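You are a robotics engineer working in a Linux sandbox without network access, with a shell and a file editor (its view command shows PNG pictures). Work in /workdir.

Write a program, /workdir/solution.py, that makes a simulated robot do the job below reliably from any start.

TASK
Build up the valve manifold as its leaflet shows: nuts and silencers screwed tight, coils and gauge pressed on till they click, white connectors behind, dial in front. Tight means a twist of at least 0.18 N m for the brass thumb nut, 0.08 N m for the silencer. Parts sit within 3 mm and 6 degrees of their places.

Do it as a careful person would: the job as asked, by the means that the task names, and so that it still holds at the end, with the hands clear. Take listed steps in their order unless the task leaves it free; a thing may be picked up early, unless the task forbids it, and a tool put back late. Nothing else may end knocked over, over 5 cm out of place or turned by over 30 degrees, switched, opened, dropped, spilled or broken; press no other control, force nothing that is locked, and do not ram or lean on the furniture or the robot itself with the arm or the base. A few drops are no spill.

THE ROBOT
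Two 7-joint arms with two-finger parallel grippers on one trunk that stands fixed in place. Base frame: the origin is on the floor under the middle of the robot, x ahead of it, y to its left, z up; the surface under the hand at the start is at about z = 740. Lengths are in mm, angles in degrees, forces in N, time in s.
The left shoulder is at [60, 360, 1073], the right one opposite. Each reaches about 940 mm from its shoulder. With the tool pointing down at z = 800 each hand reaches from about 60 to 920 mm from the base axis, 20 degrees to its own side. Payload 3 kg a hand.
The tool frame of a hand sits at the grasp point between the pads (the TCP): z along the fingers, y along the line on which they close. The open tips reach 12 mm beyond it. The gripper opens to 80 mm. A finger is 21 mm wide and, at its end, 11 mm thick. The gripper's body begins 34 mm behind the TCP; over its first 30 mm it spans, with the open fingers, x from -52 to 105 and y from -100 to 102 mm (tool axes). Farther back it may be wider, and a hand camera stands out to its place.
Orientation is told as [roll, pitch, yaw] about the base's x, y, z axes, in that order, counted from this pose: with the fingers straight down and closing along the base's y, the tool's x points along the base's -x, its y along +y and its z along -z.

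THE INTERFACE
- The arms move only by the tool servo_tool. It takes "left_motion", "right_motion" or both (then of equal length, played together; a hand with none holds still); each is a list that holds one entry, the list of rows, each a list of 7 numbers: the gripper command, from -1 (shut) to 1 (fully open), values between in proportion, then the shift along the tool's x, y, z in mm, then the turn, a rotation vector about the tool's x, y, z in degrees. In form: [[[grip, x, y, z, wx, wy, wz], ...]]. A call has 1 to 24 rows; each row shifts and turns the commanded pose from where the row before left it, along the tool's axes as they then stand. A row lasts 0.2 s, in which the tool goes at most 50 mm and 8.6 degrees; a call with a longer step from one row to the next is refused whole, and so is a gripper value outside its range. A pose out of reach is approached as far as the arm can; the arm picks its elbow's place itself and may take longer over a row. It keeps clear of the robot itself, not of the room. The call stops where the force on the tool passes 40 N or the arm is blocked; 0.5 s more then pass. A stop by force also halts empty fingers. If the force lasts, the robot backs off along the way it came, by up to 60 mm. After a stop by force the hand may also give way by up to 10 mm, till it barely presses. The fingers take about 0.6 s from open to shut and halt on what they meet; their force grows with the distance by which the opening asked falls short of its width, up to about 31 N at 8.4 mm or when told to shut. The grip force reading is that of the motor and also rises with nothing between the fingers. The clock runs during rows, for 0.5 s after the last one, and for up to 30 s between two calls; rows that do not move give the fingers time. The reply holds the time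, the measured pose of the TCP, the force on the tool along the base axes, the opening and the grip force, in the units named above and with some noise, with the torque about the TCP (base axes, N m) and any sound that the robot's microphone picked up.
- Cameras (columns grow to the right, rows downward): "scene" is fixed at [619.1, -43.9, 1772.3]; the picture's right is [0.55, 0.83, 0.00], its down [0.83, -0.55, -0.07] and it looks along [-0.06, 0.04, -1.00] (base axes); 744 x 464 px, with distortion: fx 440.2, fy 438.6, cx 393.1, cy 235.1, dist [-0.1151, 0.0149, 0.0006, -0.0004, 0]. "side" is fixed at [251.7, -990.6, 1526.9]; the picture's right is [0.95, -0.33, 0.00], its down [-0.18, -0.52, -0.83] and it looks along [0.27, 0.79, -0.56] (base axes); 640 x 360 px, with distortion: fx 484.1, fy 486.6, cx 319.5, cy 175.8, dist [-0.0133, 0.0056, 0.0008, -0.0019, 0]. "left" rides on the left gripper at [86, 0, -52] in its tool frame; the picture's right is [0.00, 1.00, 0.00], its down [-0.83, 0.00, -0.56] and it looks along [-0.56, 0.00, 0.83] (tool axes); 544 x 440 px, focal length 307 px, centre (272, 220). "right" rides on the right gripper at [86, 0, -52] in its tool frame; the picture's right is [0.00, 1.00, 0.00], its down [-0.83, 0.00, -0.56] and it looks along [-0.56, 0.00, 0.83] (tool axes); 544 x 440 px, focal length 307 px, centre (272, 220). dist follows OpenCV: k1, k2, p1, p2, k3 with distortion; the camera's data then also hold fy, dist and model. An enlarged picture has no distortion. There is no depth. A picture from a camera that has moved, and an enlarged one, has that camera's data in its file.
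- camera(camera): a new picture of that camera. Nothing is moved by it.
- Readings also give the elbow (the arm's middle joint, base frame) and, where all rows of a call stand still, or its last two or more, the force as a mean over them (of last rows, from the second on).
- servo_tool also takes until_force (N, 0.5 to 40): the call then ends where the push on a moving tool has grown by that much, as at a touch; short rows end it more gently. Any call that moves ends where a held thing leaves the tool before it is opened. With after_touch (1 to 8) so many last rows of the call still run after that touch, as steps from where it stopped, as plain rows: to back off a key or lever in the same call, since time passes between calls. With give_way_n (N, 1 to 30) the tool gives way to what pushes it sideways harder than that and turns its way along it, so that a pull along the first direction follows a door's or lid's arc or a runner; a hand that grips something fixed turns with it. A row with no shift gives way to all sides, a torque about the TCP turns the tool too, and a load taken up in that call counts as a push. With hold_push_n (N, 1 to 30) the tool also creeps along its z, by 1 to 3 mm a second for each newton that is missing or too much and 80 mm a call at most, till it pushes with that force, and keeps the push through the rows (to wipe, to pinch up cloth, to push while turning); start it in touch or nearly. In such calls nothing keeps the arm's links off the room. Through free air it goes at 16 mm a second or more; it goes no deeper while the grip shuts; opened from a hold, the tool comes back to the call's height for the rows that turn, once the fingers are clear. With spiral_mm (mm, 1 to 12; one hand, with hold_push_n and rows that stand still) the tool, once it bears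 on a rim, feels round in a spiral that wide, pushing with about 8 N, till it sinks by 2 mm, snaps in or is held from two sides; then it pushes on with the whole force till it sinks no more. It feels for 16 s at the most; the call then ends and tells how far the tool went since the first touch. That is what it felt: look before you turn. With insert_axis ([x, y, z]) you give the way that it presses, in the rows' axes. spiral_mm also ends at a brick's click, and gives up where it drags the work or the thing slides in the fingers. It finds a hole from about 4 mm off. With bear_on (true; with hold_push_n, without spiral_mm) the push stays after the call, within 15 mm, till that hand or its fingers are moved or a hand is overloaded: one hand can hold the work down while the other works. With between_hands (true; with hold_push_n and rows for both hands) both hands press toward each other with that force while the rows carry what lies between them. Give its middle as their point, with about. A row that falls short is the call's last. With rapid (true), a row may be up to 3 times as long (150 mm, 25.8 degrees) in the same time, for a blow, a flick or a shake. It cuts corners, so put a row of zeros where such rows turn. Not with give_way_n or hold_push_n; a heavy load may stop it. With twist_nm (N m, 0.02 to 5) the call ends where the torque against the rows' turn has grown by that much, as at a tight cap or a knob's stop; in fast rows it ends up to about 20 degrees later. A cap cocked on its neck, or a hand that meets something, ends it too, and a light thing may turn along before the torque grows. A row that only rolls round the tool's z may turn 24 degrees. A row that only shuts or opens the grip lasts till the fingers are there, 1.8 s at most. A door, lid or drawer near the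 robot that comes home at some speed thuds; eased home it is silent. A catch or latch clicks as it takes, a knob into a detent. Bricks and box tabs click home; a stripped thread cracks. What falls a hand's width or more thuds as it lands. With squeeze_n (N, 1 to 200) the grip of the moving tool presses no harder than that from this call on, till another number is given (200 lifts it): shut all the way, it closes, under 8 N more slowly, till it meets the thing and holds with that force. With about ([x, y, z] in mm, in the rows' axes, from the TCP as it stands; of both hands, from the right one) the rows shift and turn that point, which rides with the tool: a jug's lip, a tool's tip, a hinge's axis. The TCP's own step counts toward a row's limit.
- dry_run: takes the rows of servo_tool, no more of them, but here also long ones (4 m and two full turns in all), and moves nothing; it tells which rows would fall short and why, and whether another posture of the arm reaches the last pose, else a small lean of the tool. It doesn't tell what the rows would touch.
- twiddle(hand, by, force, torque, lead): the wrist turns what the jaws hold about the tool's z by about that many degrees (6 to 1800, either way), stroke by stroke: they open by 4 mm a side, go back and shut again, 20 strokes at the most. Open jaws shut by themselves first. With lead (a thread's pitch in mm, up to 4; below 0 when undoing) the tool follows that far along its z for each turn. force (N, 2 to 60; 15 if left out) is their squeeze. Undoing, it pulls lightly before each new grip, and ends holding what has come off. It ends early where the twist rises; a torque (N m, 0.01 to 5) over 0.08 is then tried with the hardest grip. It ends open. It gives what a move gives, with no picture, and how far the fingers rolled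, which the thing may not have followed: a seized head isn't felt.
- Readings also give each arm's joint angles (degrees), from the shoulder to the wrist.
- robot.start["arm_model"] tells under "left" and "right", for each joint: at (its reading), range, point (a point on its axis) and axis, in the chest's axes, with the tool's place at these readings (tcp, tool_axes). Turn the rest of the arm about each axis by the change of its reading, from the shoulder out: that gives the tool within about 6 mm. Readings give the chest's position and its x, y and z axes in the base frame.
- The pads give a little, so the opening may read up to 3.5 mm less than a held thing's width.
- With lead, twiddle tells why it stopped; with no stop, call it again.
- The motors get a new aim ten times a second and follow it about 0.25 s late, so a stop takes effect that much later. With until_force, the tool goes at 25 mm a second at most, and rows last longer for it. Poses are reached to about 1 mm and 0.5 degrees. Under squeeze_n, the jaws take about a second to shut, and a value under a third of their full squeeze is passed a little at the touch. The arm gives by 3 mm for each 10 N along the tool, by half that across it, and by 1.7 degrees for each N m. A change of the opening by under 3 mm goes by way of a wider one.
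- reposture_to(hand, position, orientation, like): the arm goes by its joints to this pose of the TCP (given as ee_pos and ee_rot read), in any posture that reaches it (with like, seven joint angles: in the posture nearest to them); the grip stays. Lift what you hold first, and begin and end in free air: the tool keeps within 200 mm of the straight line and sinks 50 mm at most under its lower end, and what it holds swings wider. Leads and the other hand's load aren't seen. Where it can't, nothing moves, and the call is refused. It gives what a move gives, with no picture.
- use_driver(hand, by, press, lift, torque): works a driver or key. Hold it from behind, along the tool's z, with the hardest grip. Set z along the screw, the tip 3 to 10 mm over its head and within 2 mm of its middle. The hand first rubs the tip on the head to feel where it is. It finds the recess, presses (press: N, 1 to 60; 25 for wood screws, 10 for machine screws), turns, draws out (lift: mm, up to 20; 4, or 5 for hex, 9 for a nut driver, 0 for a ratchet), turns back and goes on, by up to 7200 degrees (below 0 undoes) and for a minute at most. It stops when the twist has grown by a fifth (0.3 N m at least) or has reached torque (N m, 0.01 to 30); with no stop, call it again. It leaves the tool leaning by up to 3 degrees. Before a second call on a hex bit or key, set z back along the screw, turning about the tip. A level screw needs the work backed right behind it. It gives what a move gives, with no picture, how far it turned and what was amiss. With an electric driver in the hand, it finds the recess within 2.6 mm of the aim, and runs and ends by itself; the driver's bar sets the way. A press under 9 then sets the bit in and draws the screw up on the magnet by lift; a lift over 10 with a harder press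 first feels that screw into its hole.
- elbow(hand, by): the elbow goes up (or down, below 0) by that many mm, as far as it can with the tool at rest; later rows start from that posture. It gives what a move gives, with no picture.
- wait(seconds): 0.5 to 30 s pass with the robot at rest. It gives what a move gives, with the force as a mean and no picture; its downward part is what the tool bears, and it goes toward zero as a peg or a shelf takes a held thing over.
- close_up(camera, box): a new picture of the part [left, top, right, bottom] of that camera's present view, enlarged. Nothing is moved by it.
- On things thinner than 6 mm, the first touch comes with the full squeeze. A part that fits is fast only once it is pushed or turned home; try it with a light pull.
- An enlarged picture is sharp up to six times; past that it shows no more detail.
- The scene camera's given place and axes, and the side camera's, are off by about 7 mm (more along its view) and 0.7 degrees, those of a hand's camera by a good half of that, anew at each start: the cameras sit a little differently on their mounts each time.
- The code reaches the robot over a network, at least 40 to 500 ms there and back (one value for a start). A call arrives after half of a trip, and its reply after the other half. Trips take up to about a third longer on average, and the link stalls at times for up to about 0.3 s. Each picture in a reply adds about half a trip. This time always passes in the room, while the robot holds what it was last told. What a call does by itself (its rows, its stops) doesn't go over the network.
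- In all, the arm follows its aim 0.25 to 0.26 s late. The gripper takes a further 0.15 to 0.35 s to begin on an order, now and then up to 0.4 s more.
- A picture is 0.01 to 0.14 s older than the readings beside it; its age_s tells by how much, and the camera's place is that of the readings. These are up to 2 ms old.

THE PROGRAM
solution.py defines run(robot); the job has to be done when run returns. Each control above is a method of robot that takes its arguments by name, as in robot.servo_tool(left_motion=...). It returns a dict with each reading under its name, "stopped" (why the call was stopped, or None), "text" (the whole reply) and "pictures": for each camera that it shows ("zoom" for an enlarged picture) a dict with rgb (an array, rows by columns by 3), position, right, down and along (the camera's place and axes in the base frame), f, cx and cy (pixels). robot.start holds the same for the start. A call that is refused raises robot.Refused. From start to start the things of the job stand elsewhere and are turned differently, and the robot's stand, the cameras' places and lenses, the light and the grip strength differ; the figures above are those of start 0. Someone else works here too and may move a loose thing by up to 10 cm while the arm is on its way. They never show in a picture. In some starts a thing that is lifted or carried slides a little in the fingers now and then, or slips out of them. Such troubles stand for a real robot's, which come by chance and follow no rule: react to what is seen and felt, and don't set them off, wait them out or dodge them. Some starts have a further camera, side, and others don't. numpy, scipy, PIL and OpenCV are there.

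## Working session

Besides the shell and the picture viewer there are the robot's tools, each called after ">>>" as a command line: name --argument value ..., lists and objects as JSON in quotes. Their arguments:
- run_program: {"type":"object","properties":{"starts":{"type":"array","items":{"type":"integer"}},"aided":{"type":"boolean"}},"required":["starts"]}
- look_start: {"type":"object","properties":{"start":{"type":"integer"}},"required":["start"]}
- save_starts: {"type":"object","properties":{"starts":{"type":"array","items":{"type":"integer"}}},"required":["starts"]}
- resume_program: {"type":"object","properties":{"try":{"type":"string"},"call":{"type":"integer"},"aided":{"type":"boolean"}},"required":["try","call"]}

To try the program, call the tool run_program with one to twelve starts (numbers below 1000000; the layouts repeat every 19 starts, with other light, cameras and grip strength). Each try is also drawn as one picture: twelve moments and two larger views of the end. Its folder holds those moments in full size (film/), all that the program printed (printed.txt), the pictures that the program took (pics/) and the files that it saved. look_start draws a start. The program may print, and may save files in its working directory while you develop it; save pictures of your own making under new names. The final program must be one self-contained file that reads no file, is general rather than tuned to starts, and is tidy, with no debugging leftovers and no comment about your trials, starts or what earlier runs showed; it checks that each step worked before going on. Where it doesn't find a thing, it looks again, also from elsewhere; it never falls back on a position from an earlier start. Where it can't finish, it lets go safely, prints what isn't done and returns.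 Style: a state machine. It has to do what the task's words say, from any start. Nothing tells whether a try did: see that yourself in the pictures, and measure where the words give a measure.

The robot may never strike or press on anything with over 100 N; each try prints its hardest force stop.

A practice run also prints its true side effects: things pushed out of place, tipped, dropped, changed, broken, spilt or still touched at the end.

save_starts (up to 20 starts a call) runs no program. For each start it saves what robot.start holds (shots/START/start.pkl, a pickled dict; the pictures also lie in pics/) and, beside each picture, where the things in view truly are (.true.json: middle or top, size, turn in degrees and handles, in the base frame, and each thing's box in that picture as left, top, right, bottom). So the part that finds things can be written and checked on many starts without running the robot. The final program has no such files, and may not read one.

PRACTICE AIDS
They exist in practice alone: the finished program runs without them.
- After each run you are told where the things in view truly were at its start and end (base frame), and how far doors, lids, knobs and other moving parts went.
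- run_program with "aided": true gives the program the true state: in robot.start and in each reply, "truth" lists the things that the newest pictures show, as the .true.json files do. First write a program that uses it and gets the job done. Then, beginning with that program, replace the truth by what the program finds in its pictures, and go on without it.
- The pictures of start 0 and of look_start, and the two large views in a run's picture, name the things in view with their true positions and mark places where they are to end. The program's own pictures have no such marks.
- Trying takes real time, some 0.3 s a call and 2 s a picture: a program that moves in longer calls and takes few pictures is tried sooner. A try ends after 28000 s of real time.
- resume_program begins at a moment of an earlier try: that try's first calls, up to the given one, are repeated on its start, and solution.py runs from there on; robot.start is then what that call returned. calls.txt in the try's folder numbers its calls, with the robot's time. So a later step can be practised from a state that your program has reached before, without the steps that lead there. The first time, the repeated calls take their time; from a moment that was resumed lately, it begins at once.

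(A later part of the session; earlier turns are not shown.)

```bash
cd /workdir; cat src/45_scene.py src/50_find.py
```

```text
# ---------------------------------------------------------------- what is known about the bench

BENCH_FRONT = -112.0


@dataclasses.dataclass(eq=False)
class Part:
    kind: str
    pose: np.ndarray

    @property
    def shape(self):
        return SHAPES[self.kind]

    @property
    def centre(self):
        return apply(self.pose, self.shape.centre)


@dataclasses.dataclass(eq=False)
class Seat:
    """A place for a part, and how the part goes in; the heights count from the place."""

    kind: str
    pose: np.ndarray
    entry: float            # the part is lowered by feel from here
    drop: float             # it may be let go from here
    caught: float           # under this it has gone in, and isn't stopped by a rim
    passes: tuple = ()      # the steps that fasten the part once it is in
    torque: float = 0.0     # N m at which a screwed part counts as tight
    cost: float = 0.0
    is_on_table: bool = False
    passes_done: int = 0
    excess: float = 0.0     # N m by which the twists felt so far have passed the tight one, summed up

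    @property
    def passes_left(self):
        return self.passes[self.passes_done:]

    def height(self, pose):
        return pose[2, 3] - self.pose[2, 3]

    def holds(self, part):
        """Whether the part sits here, or waits here to be pressed or screwed home."""
        aside = np.linalg.norm(part.pose[:2, 3] - self.pose[:2, 3])
        highest = self.caught if self.passes_left else 2.2
        if part.kind != self.kind or aside > 2.2 or not -2.2 < self.height(part.pose) < highest:
            return False
        if self.torque:
            return angle_between(part.pose[:3, 2], UP) < (12 if self.passes_left else 5)
        return min(twist(part.pose @ twin, self.pose) for twin in twins(self.kind)) < 4.5


def leaflet_seats(manifold):
    """The seats in the order in which the leaflet fills them.

    A nut screwed down alone would tip the bar up over the nearest valve, so the nuts take turns:
    one is run near to the bar, the other levels it, and then each is tightened.
    """
    def seats(kinds, places, *details):
        return [Seat(kind, manifold @ shift(*place), *details) for kind, place in zip(kinds, places)]

    return (seats(["gasket"] * 4, [(0, y, 0) for y in STATIONS], 11, 4, 6)
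            + seats(["blue valve", "yellow valve", "block", "red valve"], [(0, y, 2) for y in STATIONS], 9, 2, 4.5)
            + seats(["bar"], [(STUD_X, 0, 26)], 22, 0, 3)
            + seats(["nut"], [(STUD_X, STUD_Y, 34)], 14, 6, 8.7, ("level", "tighten"), 0.18)
            + seats(["nut"], [(STUD_X, -STUD_Y, 34)], 14, 6, 8.7, ("near", "tighten"), 0.18)
            + seats(["coil"] * 3, [(ARMATURE_X, STATIONS[k], 26) for k in (0, 1, 3)], 21, 0, 9, ("press",))
            + seats(["gauge"], SOCKETS[:1], 16, 0, 5, ("press",))
            + seats(["silencer"] * 2, SOCKETS[1:], 12, 3, 6.5, ("tighten",), 0.08))


def overlap(shape, pose, other, other_pose, grow):
    """The share of a shape's skin that lies within another shape grown by that much."""
    if np.linalg.norm(apply(pose, shape.centre) - apply(other_pose, other.centre)) > shape.radius + other.radius:
        return 0.0
    return float(np.mean(other.gap(apply(inverse(other_pose) @ pose, shape.skin[::3])) < grow))


def is_double(shape, pose, other_pose):
    """Whether two poses of a shape are too alike to be those of two things."""
    apart = np.linalg.norm(apply(pose, shape.centre) - apply(other_pose, shape.centre))
    return apart < 10 and abs(pose[:3, shape.main_axis] @ other_pose[:3, shape.main_axis]) > 0.95


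def leaflet_pose(manifold, foot):
    return manifold @ shift(foot, 0, -MANIFOLD_HEIGHT) @ turn(y=LEAFLET_LEAN)


class Scene:
    """The fixed things and the parts, where they were last seen."""

    def __init__(self, manifold):
        self.manifold, self.seats = manifold, leaflet_seats(manifold)
        self.rack, self.rack_home, self.leaflet = None, None, leaflet_pose(manifold, 200)
        self.neighbours = [(box((0, 400), span, (-150, 340)), inverse(leaflet_pose(manifold, foot))) for foot, span in NEIGHBOURS]
        self.parts = []
        self.leeway = 0.0       # how far a hand may be planned into things, to be tried by feel
        self.laid_coils = []    # how the last coil was put on the table

    def oriented(self, kind, pose, *earlier):
        """A pose that pictures have shown. They don't tell a coil's way up: that is taken to be as before, or upright."""
        if kind != "coil":
            return pose
        options = pose, pose @ COIL_FLIP
        alike = (option for known in (*earlier, *self.laid_coils) for option in options
                 if distance(known, option) < 20 and twist(known, option) < 45)
        return next(alike, max(options, key=lambda option: option[2, 2]))

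    def occupant(self, seat):
        return next((part for part in self.parts if seat.holds(part)), None)

    def open_seats(self):
        return [seat for seat in self.seats if seat.passes_left or not self.occupant(seat)]

    def next_seat(self):
        seats = self.open_seats()
        if seats and seats[0].kind == "nut":
            nuts = [seat for seat in seats if seat.kind == "nut"]
            return min(nuts, key=lambda seat: (bool(self.occupant(seat)), seat.passes_done, "near" not in seat.passes))
        return next(iter(seats), None)

    def loose(self, kind=None):
        return [part for part in self.parts
                if kind in (None, part.kind) and not any(seat.holds(part) for seat in self.seats)]

    def stands(self, shape):
        """The poses, other than on the table, in which a shape can stand upright."""
        poses = [seat.pose for seat in self.seats if SHAPES[seat.kind] is shape]
        if shape is SHAPES["gauge"]:
            poses.append(self.seats[-1].pose)
        if self.rack is not None and shape in (SHAPES["gauge"], SHAPES["silencer"]):
            poses += [self.rack @ shift(*hole) for hole in RACK_HOLES]
        return poses

    def floors(self, shape, pose):
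        return {stand[2, 3] for stand in self.stands(shape) if distance(stand, pose) < 7}

    def bears_on_rack(self, part):
        sunk = apply(shift(z=-3) @ part.pose, part.shape.skin)
        return self.rack is not None and RACK.gap(apply(inverse(self.rack), sunk)).min() < -0.3

    def things(self, *without):
        fixed = [(MANIFOLD, self.manifold)] + ([] if self.rack is None else [(RACK, self.rack)])
        return fixed + [(part.shape, part.pose) for part in self.parts if part not in without]

    def cloud(self, centre, *without):
        """Points on all the things that a hand at this place could meet."""
        points = np.concatenate([apply(pose, shape.hull) for shape, pose in self.things(*without)])
        away = np.linalg.norm(points - centre, axis=1)
        return points[(away < np.where(points[:, 2] > TABLE_Z + 12, 170, 100)) & (points[:, 2] > TABLE_Z + 1)]

    def gaps(self, points, *without):
        """How far each point is from the nearest thing, as far as that is under 10 mm."""
        middle = points.mean(axis=0)
        spread = np.linalg.norm(points - middle, axis=1).max()
        gaps = [LEAFLET.gap(apply(inverse(self.leaflet), points))]
        for shape, pose in self.things(*without):
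            local, centre = apply(inverse(pose), points), apply(inverse(pose), middle)
            gaps += [solid.gap(local) for solid in shape.solids if solid.gap(centre) < spread + 10]
        return np.min(gaps, axis=0)

    def is_free(self, shape, pose, limit=0.15):
        """Whether a shape in this pose is on the bench and takes room that nothing else has."""
        if apply(inverse(self.manifold) @ pose, shape.centre)[0] < BENCH_FRONT:
            return False
        stands = (MANIFOLD, RACK) if self.floors(shape, pose) else ()
        return all(overlap(shape, pose, other, other_pose, -1.5) < limit if other is not shape
                   else overlap(shape, pose, other, other_pose, 0.6) < limit + 0.35 and not is_double(shape, pose, other_pose)
                   for other, other_pose in self.things() + [(LEAFLET, self.leaflet)] if other not in stands)

    def abroad(self, points):
        """From 0 to 1, how far points lie out among the neighbours' things or toward the bench's dark edge."""
        x, y, _ = np.moveaxis(apply(inverse(self.manifold), points), -1, 0)
        return np.maximum(ramp(y, -335, -400) + ramp(y, 260, 350), ramp(x, BENCH_FRONT + 20, BENCH_FRONT))

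    def plausibility(self, shape, pose):
        """From 0 to 1, how likely a shape is to lie like this."""
        skin = apply(pose, shape.skin)
        is_flat = (shape.rests @ pose[2, :3] > 0.996) & (skin[:, 2].min() < TABLE_Z + 1.5)
        gap = self.gaps(skin).min()
        support = 1.0 if is_flat[0] or self.floors(shape, pose) else 0.9 if is_flat.any() or gap < 2.5 else 0.75
        clash = ramp(gap, -1.5, -4) if pose[2, 2] < 0.99 else 0
        return support * (1 - 0.15 * self.abroad(pose[:3, 3])) * (1 - 0.3 * clash)

    def leaflet_gap(self, points):
        return min(solid.gap(apply(back, points)).min() for solid, back in [(LEAFLET, inverse(self.leaflet)), *self.neighbours])


# ---------------------------------------------------------------- finding things

LOOKS_LIKE = {"steel": ("black", "white"), "black": ("steel",), "brass": ("yellow",)}
RANDOM = np.random.default_rng(0)


def evidence(view, colour, things, width):
    """Positive where the view shows that colour on something new, negative where it shows another."""
    like = likeness(view.smoothed(), colour).astype(np.float32)
    unsure, explained = (np.zeros(like.shape, np.uint8) for _ in range(2))
    bodies = [(finger_solids(round(view.opening)), view.tool)] + [(shape.solids, pose) for shape, pose in things]
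    for solids, pose in bodies:
        for solid in solids:
            corners = view.project(apply(pose, solid.corners)).clip(-4000, 4000)
            is_alike = solid.colour in LOOKS_LIKE.get(colour, ()) * (solids is not RACK.solids) + (None, colour)
            cv2.fillConvexPoly(explained if is_alike else unsure, cv2.convexHull(corners.round().astype(np.int32)), 1)
    explained = cv2.dilate(explained, disc(2))
    like[explained > 0] = 0
    too_wide = round((2.2 if colour in GREYS else 2.7) * width * view.magnification)
    like -= cv2.morphologyEx(like, cv2.MORPH_OPEN, np.ones((too_wide, too_wide), np.uint8))
    image = cv2.GaussianBlur(np.maximum(1.7 * like, np.maximum(0.45 * unsure, 0.65 * explained)) - 0.7, (0, 0), 1.2)
    image[[0, -1]] = image[:, [0, -1]] = 0
    return image.astype(np.float32)


def hot_spots(scene, views, images, spacing, count):
    """The places over the bench at which most views show the colour."""
    grid = apply(scene.manifold, plane_grid(np.arange(BENCH_FRONT, 290, 4), np.arange(-500, 460, 4)))
    images = [cv2.GaussianBlur(np.maximum(image, 0), (0, 0), 4 * view.magnification) for view, image in zip(views, images)]
    layers, heights = [], TABLE_Z + vec(2, 11, 21, 32, 44, 56, 68)
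    for height in heights:
        grid[..., 2] = height
        total, seen = 0, 0.5
        for view, image in zip(views, images):
            pixels = view.project(grid)
            covered = view.covers(pixels)
            total, seen = total + covered * sample(image, pixels), seen + covered
        in_front = LEAFLET.gap(apply(inverse(scene.leaflet), grid)) > 0
        layers.append(total / seen * in_front * (1 - 0.002 * (height - TABLE_Z)))
    heat, level, found = np.max(layers, axis=0) * (1 - 0.6 * scene.abroad(grid)), np.argmax(layers, axis=0), []
    while len(found) < count and heat.max() > 0.12:
        best = np.unravel_index(heat.argmax(), heat.shape)
        found.append(vec(*grid[best][:2], heights[level[best]]))
        heat[np.linalg.norm(grid - grid[best], axis=-1) < spacing] = 0
    return found


def colour_scores(shape, rotations, centres, views, images):
    """For many poses at once, the area of the shape on which the views show its colours."""
    total = 0
    for view, by_colour in zip(views, images):
        camera = inverse(view.camera)
        to_camera, middles = (camera[:3, :3] @ rotations).astype(np.float32), apply(camera, centres).astype(np.float32)
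        sight = -(unit(middles)[:, None] @ to_camera)[:, 0]
        score = 0
        for colour, points, areas in shape.patches:
            local = (points - shape.centre).astype(np.float32) @ to_camera.transpose(0, 2, 1) + middles[:, None]
            pixels = view.centre + view.focal * local[..., :2] / np.maximum(local[..., 2:], 1)
            score += (np.maximum(sight @ areas.T, 0) * sample(by_colour[colour], pixels)).sum(axis=1)
        total += np.where(score > 0, score, 0.5 * score)
    return total / len(views)


def match_colours(shape, spot, views, images, is_plain):
    """The poses near a spot in which the shape covers most of its colours.

    A plain pose is the shape's first rest on the table; otherwise it may lie or lean anyhow.
    """
    count, kept, brood = (500, 2, 50) if is_plain else (2400, 8, 40)
    rests = Rotation.from_rotvec([swing(rest + 1e-6, UP) for rest in shape.rests[:1 if is_plain else None]], degrees=True)
    props = RANDOM.choice([0] if is_plain else [0, 0.25, 0.8], (count, 1))
    turns = (Rotation.from_euler("z", RANDOM.uniform(0, 360, (count, 1)), degrees=True)
             * Rotation.from_rotvec(RANDOM.normal(size=(count, 3)) * props) * rests[RANDOM.integers(len(rests), size=count)])
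    centres = spot + RANDOM.normal(0, 3 + 0.12 * shape.radius, (count, 3)) - 100 * UP * (props == 0)
    for spread in (1.0, 0.7, 0.5, 0.35, 0.2, None):
        rotations = turns.as_matrix()
        lowest = TABLE_Z - (rotations[:, 2] @ (shape.corners - shape.centre).T).min(axis=1)
        centres[:, 2] = np.maximum(centres[:, 2], lowest)
        scores = colour_scores(shape, rotations, centres, views, images)
        scores -= abs(scores) * 0.003 * (centres[:, 2] - lowest)
        best, left = [], scores.copy()
        for _ in range(kept):
            best.append(left.argmax())
            left[rotations[:, :, shape.main_axis] @ rotations[best[-1], :, shape.main_axis] > 0.9] = -np.inf
        if spread is None:
            return [shift(*centres[k]) @ turn(*turns[k].as_rotvec(degrees=True)) @ shift(*-shape.centre)
                    for k in best[:kept // 2] if scores[k] > 0.6 * max(scores.max(), 1)]
        parents = np.repeat(best, brood)
        steps = RANDOM.normal(0, spread, (len(parents), 6))
        steps[::brood] = 0
        steps[:, 2:5] *= RANDOM.random((len(parents), 1)) < (0 if is_plain else 0.6)
        turns = Rotation.from_rotvec(steps[:, 3:] * 5 / shape.radius) * turns[parents]
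        centres = centres[parents] + steps[:, :3] * (3 + 0.06 * shape.radius) * (1, 1, 0.6)


def nearest_views(views, point, count=4):
    """The views that show a point best."""
    showing = [view for view in views if in_sight(view, point[None], ())[0]]
    return sorted(showing, key=lambda view: -view.scale(point) * (1 + view.covers(view.project(point), 40)))[:count]


def candidates(scene, shape, views, is_plain):
    """Yields poses in which a shape would explain colours that nothing in the scene explains."""
    width = np.median(np.ptp(shape.corners, axis=0))
    images = {view: {colour: evidence(view, colour, scene.things() + [(LEAFLET, scene.leaflet)], width)
                     for colour, _, _ in shape.patches} for view in views}
    for spot in hot_spots(scene, views, [images[view][shape.colour] for view in views], 12 + shape.radius / 2, 8):
        chosen = nearest_views(views, spot)
        if chosen:
            yield from match_colours(shape, spot, chosen, [images[view] for view in chosen], is_plain)


def find(scene, shape, views, guesses=()):
    """Yields, best first, the poses of a shape that the views show and the scene doesn't hold yet."""
    def rated(pose, is_final):
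        chosen = nearest_views(views, apply(pose, shape.centre))
        if not chosen or not scene.is_free(shape, pose, 0.45):
            return 0, pose
        if is_final:
            result = fit(shape, pose, chosen, scene.things(), scene.floors(shape, pose))
        else:
            result = Fit(shape, refine(shape, pose, chosen, scene.things(), 3 + shape.radius / 30), chosen, scene.things())
        rating = result.agreement * scene.plausibility(shape, result.pose) * min(0.7 + 0.15 * len(chosen), 1)
        return rating * scene.is_free(shape, result.pose), result.pose

    rough = []
    for poses, least in ((guesses, 1.4), (candidates(scene, shape, views, True), 1.4),
                         (candidates(scene, shape, views, False), 1.0)):
        rough = sorted(rough + [rated(pose, False) for pose in poses], key=lambda entry: -entry[0])
        while True:
            rough = [entry for entry in rough if entry[0] > 0.6 * shape.least_agreement and scene.is_free(shape, entry[1])]
            final = [rated(pose, True) for _, pose in rough[:1 if least > 1 else 3]]
            rating, pose = max(final, key=lambda entry: entry[0], default=(0, None))
            if rating < least * shape.least_agreement:
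                break
            yield pose


def find_leaflet(manifold, views):
    """The pose of the leaflet behind the manifold in which all views agree on its print, or None."""
    grid = plane_grid(np.arange(30, 140, 1.5), np.arange(-200, 150, 1.5))[..., ::-1]
    best = 0.3, None
    for foot in range(170, 320, 2):
        pose = leaflet_pose(manifold, foot)
        prints = []
        for view in views:
            pixels = view.project(apply(pose, grid))
            flat = cv2.GaussianBlur(sample(view.grey(), pixels), (0, 0), 1.0)
            prints.append((flat - cv2.GaussianBlur(flat, (0, 0), 6), view.covers(pixels) & (pixels[..., 1] < 335)))
        scores = [np.corrcoef(first[seen & also], second[seen & also])[0, 1]
                  for (first, seen), (second, also) in itertools.combinations(prints, 2) if (seen & also).sum() > 1500]
        if scores and np.mean(scores) > best[0]:
            best = np.mean(scores), pose
    return best[1]


def find_rack(scene, views):
    """Finds the rack afresh; its ribs repeat, so a fit is tried at each of their steps, and turned round."""
    starts, scene.rack = [] if scene.rack is None else [scene.rack], None
    for pose in itertools.islice(find(scene, RACK, views), 1):
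        starts += [RACK.resting(turn(z=heading(pose[:3, 0])) @ twin, apply(pose, RACK.centre)) @ shift(y=y)
                   for twin in HALF_TURNS for y in range(-100, 101, 50)]
    poses = [refine(RACK, start, views, scene.things(), 3.0, LEVEL) for start in starts]
    scene.rack = max(poses, key=lambda pose: Fit(RACK, pose, views, scene.things()).agreement, default=None)
    scene.rack_home = scene.rack if scene.rack_home is None else scene.rack_home


def review(scene, views, subject=None):
    """Corrects the poses of the parts that the views show well, and forgets those that are gone.

    Returns the parts that the views bear out only weakly.
    """
    loose, doubtful = scene.loose(), []
    for part in sorted(scene.parts, key=lambda part: part is not subject):
        shape, others = part.shape, scene.things(part)
        skin = apply(part.pose, shape.skin[::7])
        showing = [view for view in views if part is subject or in_sight(view, skin, others).mean() > 0.7]
        if len(showing) < 2:
            continue
        is_settled = part is not subject and part not in loose
        if is_settled and Fit(shape, part.pose, showing, others).agreement > 0.6 * shape.least_agreement:
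            continue
        result = fit(shape, part.pose, showing, others, scene.floors(shape, part.pose))
        certainty = result.agreement / shape.least_agreement
        is_known = any(other is shape and is_double(shape, result.pose, pose) for other, pose in others)
        if certainty < (0.8 if part is subject else 0.55) or is_known:
            scene.parts.remove(part)
            continue
        if certainty > 0.8:
            part.pose = scene.oriented(part.kind, result.pose, part.pose)
        if certainty < 1.2 and not is_settled:
            doubtful.append(part)
    return doubtful


def take_stock(scene, views, is_whole):
    """Brings the scene up to date with the views, and adds the missing things that they show.

    With views of the whole bench, the rack and the doubtful parts are sought afresh.
    """
    doubtful = review(scene, views)
    for kind in ("blue valve", "yellow valve", "red valve", "block", "gasket", "nut", "coil", "gauge", "silencer", "bar"):
        if kind == "coil" and is_whole:
            find_rack(scene, views)
        doubted = [part for part in doubtful if part.kind == kind and is_whole]
        scene.parts = [part for part in scene.parts if part not in doubted]
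        missing = sum(seat.kind == kind for seat in scene.seats) - sum(part.kind == kind for part in scene.parts)
        guesses = scene.stands(SHAPES[kind]) + [part.pose for part in doubted]
        for pose in itertools.islice(find(scene, SHAPES[kind], views, guesses), missing):
            scene.parts.append(Part(kind, scene.oriented(kind, pose)))
```

```bash
cd /workdir; cat src/65_plan.py
```

```text
# ---------------------------------------------------------------- choosing grasps

BACK = 45.0
RELEASE = 3.6
MOST_LEAN = 56.0
MOST_TILT, EASY_LEAN = 20.0, 22.0
SHUNNED_COST, MOVE_COST = 5.0, 3.0
PAD_POINTS = plane_grid(np.linspace(-9.6, 9.6, 13), np.arange(-2.75, TIP, 0.5)).reshape(-1, 3)[:, [0, 2, 1]]


def body_gap(hand, local):
    """How far points, given in the tool's axes, stay from the hand's body as it comes along its z."""
    x, y, z = local[local[:, 2] < -12].T.copy()
    boxes = [np.max([left - x, x - right, near - y, y - far, z - front], axis=0)
             for (left, right), (near, far), (_, front) in BODY_BOXES]
    balls = [np.sqrt((x - a) ** 2 + (y - b) ** 2 + np.maximum(z - c, 0) ** 2) - BALL_RADIUS for a, b, c in hand.balls]
    return np.min(boxes + balls, initial=10.0)


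def finger_gap(local, width, opening):
    """The same for the room that the fingers need to shut on that width; their tips may just touch."""
    x, y, z = abs(local[:, 0]), abs(local[:, 1]), local[:, 2]
    inside = np.maximum(x - PAD_HALF, width / 2 - y)
    tips = np.maximum(y - opening / 2 - THIN, 2 * (z - TIP + 1.3))
    links = np.maximum(y - opening / 2 - THICK, z - KNUCKLE)
    return np.maximum(inside, np.minimum(tips, links)).min(initial=20.0)


def lean_of(pose):
    return angle_between(pose[:3, 2], -UP)


def table_room(hand, pose):
    heights = [(BODY_POINTS @ pose[2, :3]).min(), (hand.balls @ pose[2, :3]).min() - BALL_RADIUS]
    return min(heights) + pose[2, 3] - TABLE_Z


def hand_cost(scene, hand, pose, cloud, width, opening, margin=0.3):
    """How awkward a pose is for a hand; infinite where it doesn't reach or would touch something."""
    back, fingers, room = pose @ shift(z=-BACK), apply(pose, finger_points(opening)), table_room(hand, pose)
    if lean_of(pose) > MOST_LEAN or room < 2 - scene.leeway or fingers[:, 2].min() < TABLE_Z - 0.6 or not hand.reaches(pose):
        return math.inf
    local = apply(inverse(pose), cloud)
    tight = finger_gap(local, width, opening)
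    if tight < margin - scene.leeway:
        return math.inf
    room, body = min(room, body_gap(hand, local)), apply(pose, BODY_POINTS)
    if room < 1 - scene.leeway or not hand.reaches(back):
        return math.inf
    aloof = min(leaflet_room(scene, hand, pose, body) - 3, scene.leaflet_gap(fingers) + 2.5,
                leaflet_room(scene, hand, back, apply(back, BODY_POINTS)) - 3)
    if aloof < 2 - scene.leeway:
        return math.inf
    room = min(room, aloof)
    _, yaw, middle = hand.lean_and_roll(pose)
    low = body[body[:, 2] < TABLE_Z + 125]
    trespass = abs(apply(inverse(scene.manifold), low)[:, 1]).max(initial=0) - 340
    across = hand.across(pose)
    shunned = sum(ramp(twist(pose, other), 30, 10) for other, radius in hand.shunned if distance(pose, other) < radius)
    return (4 * ramp(tight, 3, 0.6) ** 2 + 1.5 * ramp(room, 8, 1) + max(0.6 - min(tight, room), 0)
            + (lean_of(pose) / 25) ** 2
            + 0.5 * (abs(yaw - middle - 45 * hand.outward) / 120) ** 2
            + 3 * ramp(trespass, 0, 100) + ramp(across, 0, 400) + 8 * ramp(across, 190, 240) + SHUNNED_COST * shunned)


@dataclasses.dataclass
class Grasp:
    pose: np.ndarray        # of the tool, in the part's frame
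    contact: np.ndarray     # the middle of where the pads touch, in the tool's frame
    width: float
    opening: float
    cost: float
    slack: float = 0.0      # how much wider the part may be held, when it stays askew


# For each way to shut on a part: the direction in the part's frame, the width there,
# the points to aim at, and how far the fingertips may pass them.
ON_Y, ON_X, ON_Z = np.eye(4), turn(z=90), turn(x=90)
BODY_HOLDS = [(ON_Y, 20, [(x, 0, 12) for x in (-4, 0, -10, 6, -17, 14)], (0, -3.5, 5, 9.5)),
              (ON_X, 56, [(0, y, 12) for y in (0, -5, 5)], (0, -3.5, 5, 9.5)),
              (ON_Z, 24, [(x, 0, 12) for x in (-3, -10, -17)], (0, -3.5, 5))]
HOLDS = {
    "gasket": [(ON_Y, 20, [(x, 0, 1) for x in (0, 6, 12, 18, 23)], (1, 2.5, 4.5)),
               (ON_X, 56, [(0, y, 1) for y in (0, 2.5, 5, 7.5, 10)], (1, 2.5, 4.5)),
               (ON_Z, 2, [(x, 0, 1) for x in (0, 10, 20)], (2, -3))],
    "blue valve": BODY_HOLDS, "yellow valve": BODY_HOLDS, "red valve": BODY_HOLDS, "block": BODY_HOLDS,
    "bar": [(ON_X, 18, [(0, y, 4) for y in (0, 8, 16, 22, 30, 45, 60, 75, 88)], (3, 1)),
            (ON_Z, 8, [(0, y, 4) for y in (0, 16, 45)], (-1,))],
    "nut": [(ON_Y, 25.4, [(0, 0, 10)], (7.5, 4))],
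    "coil": [(ON_Y, 22, [(x, 0, 12) for x in (0, -4, 4)], (0, -3.5, 5, 9.5)),
             (ON_X, 29.7, [(3.85, y, 12) for y in (0, -4, 4, -8, 8)], (1, -2, 6)),
             (ON_Z, 24, [(x, 0, 12) for x in (0, -4, 4)], (0, -3.5, 5))],
    "silencer": [(ON_Y, 21.8, [(0, 0, z) for z in (22, 16)], (6, 1, 10)), (ON_Z, 42, [(0, 0, 13)], (9, 6))],
    "gauge": [(ON_X, 20, [(0, 0, 30.3)], (4, -2, -8))]
    + [(turn(x=angle), 40, [(x, 0, 30.3) for x in (0, 3, -3, 6, -6)], (8, 4)) for angle in (0, -12, 12, -24, 24)],
}


@functools.cache
def grasps(kind):
    """All the grasps whose pads get a fair hold of the part."""
    shape, found = SHAPES[kind], []
    for closing, width, points, depths in HOLDS[kind]:
        family = []
        for point, depth, pitch in itertools.product(points, depths, np.arange(-180, 180, 7.5)):
            slant = math.radians((pitch + 45) % 90 - 45)
            ahead = (depth - PAD_HALF * abs(math.sin(slant))) / math.cos(slant) - TIP
            pose = shift(*point) @ closing @ tool_down(0, pitch) @ shift(z=ahead)
            touched = [shape.gap(apply(pose, PAD_POINTS + (0, sign * (width / 2 - 0.7), 0))) < 0 for sign in (-1, 1)]
            pressed = PAD_POINTS[touched[0] & touched[1]]
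            if len(pressed) > 3 and finger_gap(apply(inverse(pose), shape.hull), width + 3, width + 10) > 0.5:
                family.append((pose, len(pressed), pressed.mean(axis=0)))
        most = np.percentile([count for _, count, _ in family], 90)
        for (pose, count, contact), flip in itertools.product(family, HALF_TURNS):
            view = View(Lens(), pose @ flip, width)
            lever = np.linalg.norm((apply(pose, contact) - shape.centre)[:2])
            cost = (4 * max(1 - count / most, 0) ** 2 + min((lever / 18) ** 2, lever / 14) + 0.9 * (width > 29)
                    + 2 * (not view.covers(view.project(shape.corners), 15).any()))
            if count > 0.1 * most:
                found += [Grasp(pose @ flip, apply(flip, contact), width, width + 2 * play, cost + extra)
                          for play, extra in ((5, 0), (2, 1))]
    return found


@functools.cache
def rough_grasps(kind):
    """Grasps that are askew to a flat part, so that it may turn as the fingers shut."""
    shape, found = SHAPES[kind], []
    for closing, width, points, _ in HOLDS[kind][:-1]:
        sides = apply(inverse(shift(*shape.centre) @ closing), shape.hull)[:, 1]
        for point, depth, yaw, roll, pitch in itertools.product(points, (2, 5, 9), range(-30, 31, 15),
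                                                                range(-16, 17, 8), range(-180, 180, 15)):
            pose = shift(*point) @ closing @ turn(z=yaw) @ turn(x=roll) @ tool_down(0, pitch) @ shift(z=depth - TIP)
            x, y, z = apply(inverse(pose), shape.hull).T
            is_padded, passed = (abs(x) < PAD_HALF - 1) & (z < TIP - 1), y[(abs(x) < PAD_HALF + 2) & (z < TIP + 2)]
            count = min((is_padded & (sign * sides > width / 2 - 0.1)).sum() for sign in (-1, 1))
            if count > 8 and (yaw or roll):
                span, cost = np.ptp(passed), 3 * ramp(count, 25, 8) + (yaw / 25) ** 2 + (roll / 15) ** 2
                pose = pose @ shift(y=passed.min() + span / 2)
                found += [Grasp(pose @ flip, TIP * UP, width, span + 5, cost, max(span - width, 1)) for flip in HALF_TURNS]
    return found


def free_yaws(scene, hands, part, position, width, opening):
    """The hand that can turn farthest while it points down at the part, and its first and last yaw."""
    cloud, options = scene.cloud(position, part), []
    for margin, limit in ((2.2, SHUNNED_COST), (0.3, math.inf)):
        for hand in hands:
            yaws = hand.lean_and_roll(placed(DOWN, position))[2] + np.arange(140, -141, -10)
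            costs = {yaw: hand_cost(scene, hand, placed(tool_down(yaw), position), cloud, width, opening, margin)
                     for yaw in yaws}
            for is_free, span in itertools.groupby(yaws, lambda yaw: costs[yaw] < limit):
                span = list(span)
                if is_free and len(span) > 3:
                    options.append((len(span) + 3 * hand.outward * np.sign(position[1]), hand, span[0], span[-1]))
        if options:
            return max(options, key=lambda option: option[0])[1:]
    raise Trouble(f"no room to work on the {part.kind}")


# ---------------------------------------------------------------- choosing what to move

LIFTS = np.r_[0.5:6:0.5, 6:14:1.5, 16:50:4]


@dataclasses.dataclass
class Plan:
    """Which hand takes a part how, and to which seat."""

    hand: Hand
    part: Part
    grasp: Grasp
    start: np.ndarray       # the part's pose, and the same at the seat, turned to suit the grasp
    target: np.ndarray
    seat: Seat
    way_out: np.ndarray
    cost: float

    @property
    def pick(self):
        return self.start @ self.grasp.pose

    @property
    def put(self):
        return self.target @ self.grasp.pose


def lying_over(scene, shape, pose, *without):
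    """The loose parts that a shape would meet if it were lifted straight up from that pose."""
    skin, found = apply(pose, shape.skin), []
    for other in scene.loose():
        if other not in without and np.linalg.norm((other.centre - skin.mean(0))[:2]) < shape.radius + other.shape.radius:
            local, upward = apply(inverse(other.pose), skin), other.pose[2, :3]
            below = local[(other.shape.gap(local) > -0.5) | (not without)]
            if sum((other.shape.gap(below + lift * upward) < -0.8).sum() > 2 for lift in LIFTS) > 0:
                found.append(other)
    return found


def way_out_of(scene, part):
    """The shortest sideways step after which nothing fixed is over the part, or None."""
    skin, loose = apply(part.pose, part.shape.skin), scene.loose() + [part]
    skin = skin[scene.gaps(skin, *loose) > -0.7]
    steps = [vec(0, 0, 0)]
    if not scene.floors(part.shape, part.pose):
        steps += [apply(turn(z=angle), (length, 0, 1.5)) for length in (6, 12) for angle in range(0, 360, 45)]
    for step in steps:
        stops = [step / 2, step] + [step + UP * lift for lift in LIFTS[3::3]]
        if all(scene.gaps(skin + stop, *loose).min() > -0.8 for stop in stops):
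            return step
    return None if len(steps) > 1 else steps[0]


def tilted(shape, pose, grasp):
    """A pose on the table, tilted so that the hand need lean less, though not so far that the part would tip over."""
    tool = pose @ grasp.pose
    if lean_of(tool) <= EASY_LEAN:
        return pose
    axis = unit(swing(tool[:3, 2], -UP))
    corners = apply(pose, shape.corners) - apply(pose, shape.solids[0].centre)
    feet = corners[corners[:, 2] < corners[:, 2].min() + 0.5]
    tipping = math.degrees(math.atan2((feet @ np.cross(axis, UP)).max(), -feet[0, 2]))
    angle = min(lean_of(tool) - EASY_LEAN, 0.6 * tipping, MOST_TILT)
    return shape.resting(turn(*axis * max(angle, 0)) @ pose, apply(pose, shape.centre))


class Planner:
    """Finds the least awkward way to bring a part to one of some seats, from wherever it may lie."""

    def __init__(self, scene, hands, part, seats, is_rough=False):
        self.scene, self.hands, self.part, self.seats, self.turns = scene, hands, part, seats, twins(part.kind)
        self.grasps = rough_grasps(part.kind) if is_rough else grasps(part.kind)
        self.axes = np.array([grasp.pose[:3, 2] for grasp in self.grasps])
        self.clouds = [scene.cloud(seat.pose[:3, 3], part) for seat in seats]
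        bounds = [seat.cost + self.lean_costs(seat.pose, MOST_TILT * seat.is_on_table) for seat in seats]
        # For each hand, grasp and seat the least that it can cost there; the true cost once that is known.
        self.end_costs = {hand: np.reshape(bounds, (len(seats), len(self.grasps))).T.copy() for hand in hands}

    def lean_costs(self, pose, tilt=0):
        downward = np.max([-self.axes @ (pose @ twin)[2, :3] for twin in self.turns], axis=0)
        leans = np.degrees(np.arccos(downward.clip(-1, 1)))
        leans -= np.clip(leans - EASY_LEAN, 0, tilt)
        return np.where(leans < MOST_LEAN, (leans / 25) ** 2, math.inf)

    def ending(self, hand, k, j):
        """The cost of a grasp at a seat, and the part's best pose there."""
        grasp, seat, options = self.grasps[k], self.seats[j], []
        for twin in self.turns:
            target = tilted(self.part.shape, seat.pose @ twin, grasp) if seat.is_on_table else seat.pose @ twin
            pose = shift(z=seat.drop) @ target @ grasp.pose
            cost = hand_cost(self.scene, hand, pose, self.clouds[j], grasp.width, grasp.width + RELEASE)
            options.append((seat.cost + cost, target))
        self.end_costs[hand][k, j], target = min(options, key=lambda option: option[0])
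        return self.end_costs[hand][k, j], target

    def best(self, limit, slack=0.05):
        """The best plan under a limit of cost, or one within the slack of it; or None."""
        scene, part, best = self.scene, self.part, None
        way_out, near, own = way_out_of(scene, part), scene.cloud(part.centre, part), apply(part.pose, part.shape.skin)

        def pick_cost(hand, start, grasp):
            pose = start @ grasp.pose
            cost = hand_cost(scene, hand, pose, near, grasp.width, grasp.opening)
            return grasp.cost + cost if cost < math.inf and body_gap(hand, apply(inverse(pose), own)) > 1 else math.inf

        bounds = self.lean_costs(part.pose) + [grasp.cost for grasp in self.grasps]
        bounds = np.array([bounds + self.end_costs[hand].min(axis=1, initial=math.inf) for hand in self.hands])
        for h, k in zip(*np.unravel_index(np.argsort(bounds, axis=None), bounds.shape)):
            if bounds[h, k] > limit or way_out is None:
                break
            hand, grasp = self.hands[h], self.grasps[k]
            ends = self.end_costs[hand][k]
            cost, start = min(((pick_cost(hand, part.pose @ twin, grasp), part.pose @ twin) for twin in self.turns),
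                              key=lambda option: option[0])
            lifted = shift(*(way_out + 15 * UP)) @ start @ grasp.pose
            if cost + ends.min() > limit or hand_cost(scene, hand, lifted, near, grasp.width, grasp.width) == math.inf:
                continue
            for j in np.argsort(ends):
                if cost + ends[j] > limit:
                    break
                end_cost, target = self.ending(hand, k, j)
                if cost + end_cost < limit:
                    best = Plan(hand, part, grasp, start, target, self.seats[j], way_out, cost + end_cost)
                    limit = best.cost - slack
        return best

    def onward_cost(self, pose, limit=11):
        """How awkward it would be to go on, once the part has come to rest from that pose."""
        part, start, shape = self.part, self.part.pose, self.part.shape
        level = turn(*swing(pose[:3, 2], UP)) @ pose if shape.is_flat else righted(shape, pose)
        part.pose = pose if self.scene.floors(shape, pose) else shape.resting(level, apply(pose, shape.centre))
        plan, part.pose = self.best(limit, 0.7), start
        return plan.cost if plan else math.inf


def best_plan(scene, hands, part, seats, limit=30.0, is_rough=False):
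    return Planner(scene, hands, part, seats, is_rough).best(limit)


def cheapest_plan(scene, hands, parts, seat, limit):
    best = None
    for part in parts:
        best = best_plan(scene, hands, part, [seat], best.cost if best else limit) or best
    return best


def elbow_room(scene, part):
    """A function that tells how far points are from the other things, seen from above."""
    corner = scene.manifold @ shift(BENCH_FRONT - 10, -345, -MANIFOLD_HEIGHT)
    free = np.pad(np.ones((640, 380), np.uint8), 1)
    outlines = [apply(pose, solid.corners) for thing, pose in scene.things(part) for solid in thing.solids]
    for outline in outlines + [apply(scene.leaflet, LEAFLET.corners)]:
        corners = apply(inverse(corner), outline)[:, :2]
        cv2.fillConvexPoly(free, cv2.convexHull(corners.round().astype(np.int32)), 0)
    room = cv2.distanceTransform(free, cv2.DIST_L2, 3)
    return lambda points: sample(room, apply(inverse(corner), points)[..., :2])


def spare_seats(scene, part):
    """Seats for a part in each of its rests and headings, each at a roomy place of the table.

    A flat part may also be let go as it leans now, and the gauge may wait upright in the last socket.
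    """
    shape, room, seats = part.shape, elbow_room(scene, part), []
    places = apply(scene.manifold, plane_grid(np.arange(-70, 150, 8), np.arange(-246, 250, 8)).reshape(-1, 3))
    remote = np.linalg.norm(places - (part.centre + scene.manifold[:3, 3]) / 2, axis=1)
    rests = [rest for rest in shape.rests if rest[2] < 1 or not shape.has_stem]
    rests += [part.pose[2, :3]] * bool(shape.is_flat and abs(part.pose[2, 2]) < 0.995)
    for (rank, rest), yaw in itertools.product(enumerate(rests), range(0, 360, 45)):
        orientation = turn(z=yaw) @ turn(*swing(rest + 1e-6, UP))
        outline = apply(orientation, shape.skin[::5] - shape.centre)
        clearance = room(places[:, None] + outline).min(axis=1)
        best = (np.minimum(clearance, 45) - 0.03 * remote).argmax()
        if clearance[best] > 6:
            cost = 3 * (rank > 0) + 2 * ramp(clearance[best], 40, 6)
            pose = shape.resting(orientation, places[best])
            seats.append(Seat(part.kind, pose, entry=10, drop=7, caught=30, cost=cost, is_on_table=True))
    if part.kind == "gauge" and not scene.floors(shape, part.pose) & {scene.manifold[2, 3]}:
        seats += [Seat(part.kind, scene.seats[-1].pose @ turn(z=yaw), entry=16, drop=1, caught=6) for yaw in (0, 90, -90)]
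    return seats


def stopovers(scene, hands, part, spares, seats, limit=11):
    """The spare seats from which the part could go on to one of the others, with the cost of that; cheapest first."""
    planner = Planner(scene, hands, part, seats)
    costs = {spare: planner.onward_cost(spare.pose, limit) for spare in spares}
    return {spare: dataclasses.replace(spare, cost=MOVE_COST + costs[spare])
            for spare in sorted(spares, key=costs.get) if costs[spare] < math.inf}


def righting_plan(scene, hands, part, seat):
    """The first of as few moves as will bring a toppled part to its seat, or None."""
    spares, goals, latest = spare_seats(scene, part), [seat], []
    for limit in (11, 23, 35) if best_plan(scene, hands, part, spares + goals) else ():
        found = stopovers(scene, hands, part, spares, [seat] + latest[:10], limit)
        spares, latest = [spare for spare in spares if spare not in found], list(found.values())
        goals += latest
        plan = best_plan(scene, hands, part, goals, limit + 8)
        if plan:
            return plan
    return None


def plan_aside(scene, hands, part, seats, limit):
    """The best plan with a square grasp, or for a flat part else that with a rough one."""
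    plan = best_plan(scene, hands, part, seats, limit)
    return plan if plan or not part.shape.is_flat else best_plan(scene, hands, part, seats, limit, True)


def hindrances(scene, hands, part):
    """Yields the loose neighbours but for which the part could be set aside."""
    skin, seats = apply(part.pose, part.shape.skin), spare_seats(scene, part)
    gaps = {other: other.shape.gap(apply(inverse(other.pose), skin)).min() for other in scene.loose() if other is not part}
    for other in sorted(gaps, key=gaps.get):
        if gaps[other] < (130 if apply(other.pose, other.shape.corners)[:, 2].max() > TABLE_Z + 35 else 35):
            without = copy.copy(scene)
            without.parts = [kept for kept in scene.parts if kept is not other]
            if plan_aside(without, hands, part, seats, 15):
                yield other


@dataclasses.dataclass
class Slide:
    """Which hand sets its shut fingertips where on a part, and which way it draws the part."""

    hand: Hand
    part: Part
    pick: np.ndarray
    way: np.ndarray


def fingertip_travel(part):
    """How far the fingertips go for each mm that the part follows them; rubber clings to the table."""
    return 1.4 if part.kind == "gasket" else 1.0


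def fingertip_poses(scene, hands, part):
    """Some hands and poses, least awkward first, that put shut fingertips on a part's body."""
    body = part.shape.solids[0]
    points, areas = body.patches(max(6, body.radius / 7))
    points = apply(part.pose, points[unit(areas) @ part.pose[2, :3] > 0.85])
    if not len(points):
        return []
    own = apply(part.pose, part.shape.hull)
    cloud = np.concatenate([scene.cloud(part.centre, part), own[own[:, 2] > points[:, 2].max() + 3]])
    offsets = np.linalg.norm(points - points.mean(axis=0), axis=1) / body.radius
    tips, found = np.array(list(itertools.product((-PAD_HALF, 0, PAD_HALF), (-THIN, 0, THIN), [TIP]))), []
    for lean in (0, 12, 25):
        for side, yaw in itertools.product(range(0, 360 if lean else 1, 45), range(0, 360, 30)):
            orientation = turn(*apply(turn(z=side), (lean, 0, 0))) @ tool_down(yaw)
            corners = apply(orientation, tips)
            lowest = corners[corners[:, 2] < corners[:, 2].min() + 0.1].mean(axis=0)
            for k, hand in itertools.product(np.flatnonzero(offsets < 0.8)[::2], hands):
                pose = placed(orientation, points[k] - lowest)
                cost = hand_cost(scene, hand, pose, cloud, 0, 0) + 3 * offsets[k]
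                found += [(cost, hand, pose)] * bool(cost < 15)
        if len(found) > 60:
            break
    return [(hand, pose) for _, hand, pose in sorted(found, key=lambda option: option[0])[:60]]


def free_ways(scene, part):
    """Level ways, roomiest end first, along which the part can slide to where it lies flat on the table."""
    skin, room, found = apply(part.pose, part.shape.skin[::2]), elbow_room(scene, part), []
    skin = skin[scene.gaps(skin + UP, part) > 0] + UP
    for angle in range(0, 360, 15):
        direction = apply(turn(z=angle), (1, 0, 0))
        for length in range(5, 150, 5):
            way = length * direction
            x, y, _ = apply(inverse(scene.manifold), part.centre + way)
            if x < BENCH_FRONT + 32 or abs(y) > 310 or scene.gaps(skin + way, part).min() < 0:
                break
            clearance = room((skin + way)[None]).min()
            if length >= 15 and clearance > 1:
                found.append((min(clearance, 25) - length / 6, way))
    return [way for _, way in sorted(found, key=lambda option: -option[0])]


def best_slide(scene, hands, part, seats=(), ways=None):
    """How to slide a part to a roomier place, from which it could go on to one of the seats; or None.

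    A part that bears on the rack can drag it along, so that is a last resort, and done only a short way.
    """
    is_on_rack = scene.bears_on_rack(part)
    if scene.floors(part.shape, part.pose) or is_on_rack and (not scene.leeway or distance(scene.rack, scene.rack_home) > 10):
        return None
    poses, planner, options = fingertip_poses(scene, hands, part), Planner(scene, hands, part, seats), []
    for way in free_ways(scene, part) if ways is None else ways:
        if len(options) >= (14 if seats else 1) or not poses:
            break
        if any(np.linalg.norm(way - other) < 16 for _, other, _ in options):
            continue
        step = unit(way) * min(np.linalg.norm(way), 22 if is_on_rack else 45)
        stroke = step * fingertip_travel(part)
        cloud = scene.cloud(part.centre + stroke / 2, part)
        for hand, pose in poses:
            if all(hand_cost(scene, hand, shift(*share * stroke) @ pose, cloud, 0, 0) < 15 for share in (1, 0.67, 0.33)):
                cost = planner.onward_cost(shift(*way) @ part.pose) if seats else 0
                options.append((cost + np.linalg.norm(way) / 20 + len(options) / 4, way, Slide(hand, part, pose, step)))
                break
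    cost, _, slide = min(options, key=lambda option: option[0], default=(math.inf, None, None))
    return slide if cost < math.inf else None


def next_plan(scene, hands, seat):
    """The next move toward filling a seat: a part straight to it, or else something set aside first."""
    parts, intruders = scene.loose(seat.kind), lying_over(scene, SHAPES[seat.kind], seat.pose)
    covers = {part: [other for other in intruders if other is not part]
              + lying_over(scene, part.shape, part.pose, part) for part in parts}
    ready = [part for part in parts if not covers[part]]

    def asides(part):
        yield plan_aside(scene, hands, part, spare_seats(scene, part), 30)
        yield best_slide(scene, hands, part)

    def moves(part):
        if part.pose[2, 2] < 0.7 and not part.shape.is_flat:
            yield righting_plan(scene, hands, part, seat)
        else:
            stages = stopovers(scene, hands, part, spare_seats(scene, part), [seat])
            stage = plan_aside(scene, hands, part, list(stages.values()), 23)
            yield best_plan(scene, hands, part, [seat], min(stage.cost, 15) if stage else 15) or stage

    def plans():
        yield cheapest_plan(scene, hands, ready, seat, 11)
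        for cover in itertools.chain(*covers.values()):
            yield from asides(cover)
        if SHAPES[seat.kind].is_flat:
            yield from (best_slide(scene, hands, part, [seat]) for part in ready)
        for part in ready:
            yield from moves(part)
        if not SHAPES[seat.kind].is_flat:
            yield from (best_slide(scene, hands, part, [seat] + spare_seats(scene, part)) for part in ready)
        for part in ready:
            for other in hindrances(scene, hands, part):
                yield from asides(other)
        yield cheapest_plan(scene, hands, parts, seat, 30)
        for part in parts:
            skin = apply(part.pose, part.shape.skin)
            gaps = {other: other.shape.gap(apply(inverse(other.pose), skin)).min() for other in scene.loose()}
            for other in sorted(gaps, key=gaps.get):
                if other is not part and gaps[other] < 35:
                    yield from asides(other)
        for part in parts:
            yield from asides(part)

    return next(filter(None, plans()), None)
```

```bash
cd /workdir; cat dev/tq.py; grep -n "nut" src/20_shapes.py; sh dev/lg.sh 035_start100 | grep -n "tighten\|TROUBLE" | head -20; ls runs/035_start100; cat runs/035_start100/printed.txt | tail -30
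```

```text
import sys,re,numpy as np
from PIL import Image,ImageDraw
rows=[]
for run in sys.argv[1:]:
    cur=None; sq=None
    for l in open(f'/workdir/runs/{run}/log.txt'):
        if 'start_screwing' in l: cur=None
        m=re.search(r'torque ([-\d.]+)',l)
        if m:
            if cur is None: cur=dict(name=f'{run} {l.split()[0]}',pts=[],a=0,marks=[],sq=[]); rows.append(cur)
            cur['idle']=float(m[1]); cur['marks'].append(cur['a']); cur['on']=True; continue
        m=re.search(r"grip 0 .*-> ([\d.]+) ([\d.]+)",l)
        if m and cur and cur.get('on'): cur['sq'].append((m[1],m[2]))
        m=re.search(r'roll ([\d.]+) (\w+) yaw ([-\d.]+) T ([-\d.]+)',l)
        if m and cur and float(m[1])<10 and cur['on']: cur['a']+=float(m[1]); cur['pts'].append((cur['a'],float(m[4])-cur['idle']))
        elif m and cur: cur['on']=False
        if 'end_pass' in l: cur=None
W,H=520,150; im=Image.new('RGB',(W*4,H*((len(rows)+3)//4)),'white'); d=ImageDraw.Draw(im)
for k,r in enumerate(rows):
    x0,y0=k%4*W,k//4*H; sx=(W-10)/max(r['a'],60); Y=lambda t:y0+H-12-t*300
    d.line([x0,Y(0),x0+W-8,Y(0)],'gray'); lim=.18 if k%4<2 else .08; d.line([x0,Y(lim),x0+W-8,Y(lim)],'red')
    d.line([(x0+a*sx,Y(t)) for a,t in r['pts']],'blue')
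    for a,t in r['pts']: d.ellipse([x0+a*sx-1.5,Y(t)-1.5,x0+a*sx+1.5,Y(t)+1.5],'blue')
    for a in r['marks']: d.line([x0+a*sx,Y(0),x0+a*sx,Y(.3)],'green')
    d.text((x0+4,y0+2),f"{r['name']} turn {r['a']:.0f} max {max(t for _,t in r['pts']):.2f} {r['sq'][:2]}",'black')
im.save('/tmp/a.png')
191:    "nut": Shape([rod(13, (5.3, 15), "brass"), rod(8, (0, 5.3), "brass", sides=12)], bores(3.4, [(0, 0)], 0, 15),
212:    if kind in ("nut", "silencer"):
93: 622.2 TROUBLE carry the part slipped out of the fingers
249:1526.6 tighten
301:1592.5 tighten
357:1661.9 tighten
414:1726.2 tighten
458:1777.9 TROUBLE tighten the nut does not come tight
468:1820.8 tighten
520:1885.2 tighten
575:1952.7 tighten
624:2013.0 tighten
673:2065.9 tighten
724:2123.2 tighten
770:2177.1 TROUBLE tighten the nut does not come tight
780:2218.5 tighten
824:2274.7 tighten
873:2335.3 tighten
921:2394.2 tighten
973:2450.4 tighten
1017:2503.2 tighten
1056:2553.0 TROUBLE tighten the nut does not come tight
calls.txt
data.pkl
film
film.png
log.txt
pics
printed.txt
solution.py
622 carry: the part slipped out of the fingers
1778 tighten: the nut does not come tight
2177 tighten: the nut does not come tight
2553 tighten: the nut does not come tight
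2978 tighten: the nut does not come tight
3576 tighten: the nut does not come tight
3852 tighten: the nut does not come tight
4185 tighten: the nut does not come tight
4495 tighten: the nut does not come tight
4792 tighten: the nut does not come tight
5087 pull: the coil is upside down
5675 pull: the coil is upside down
5991 pull: the coil is upside down
6197 carry: the part slipped out of the fingers
6405 pull: the coil is upside down
the manifold is built up
```

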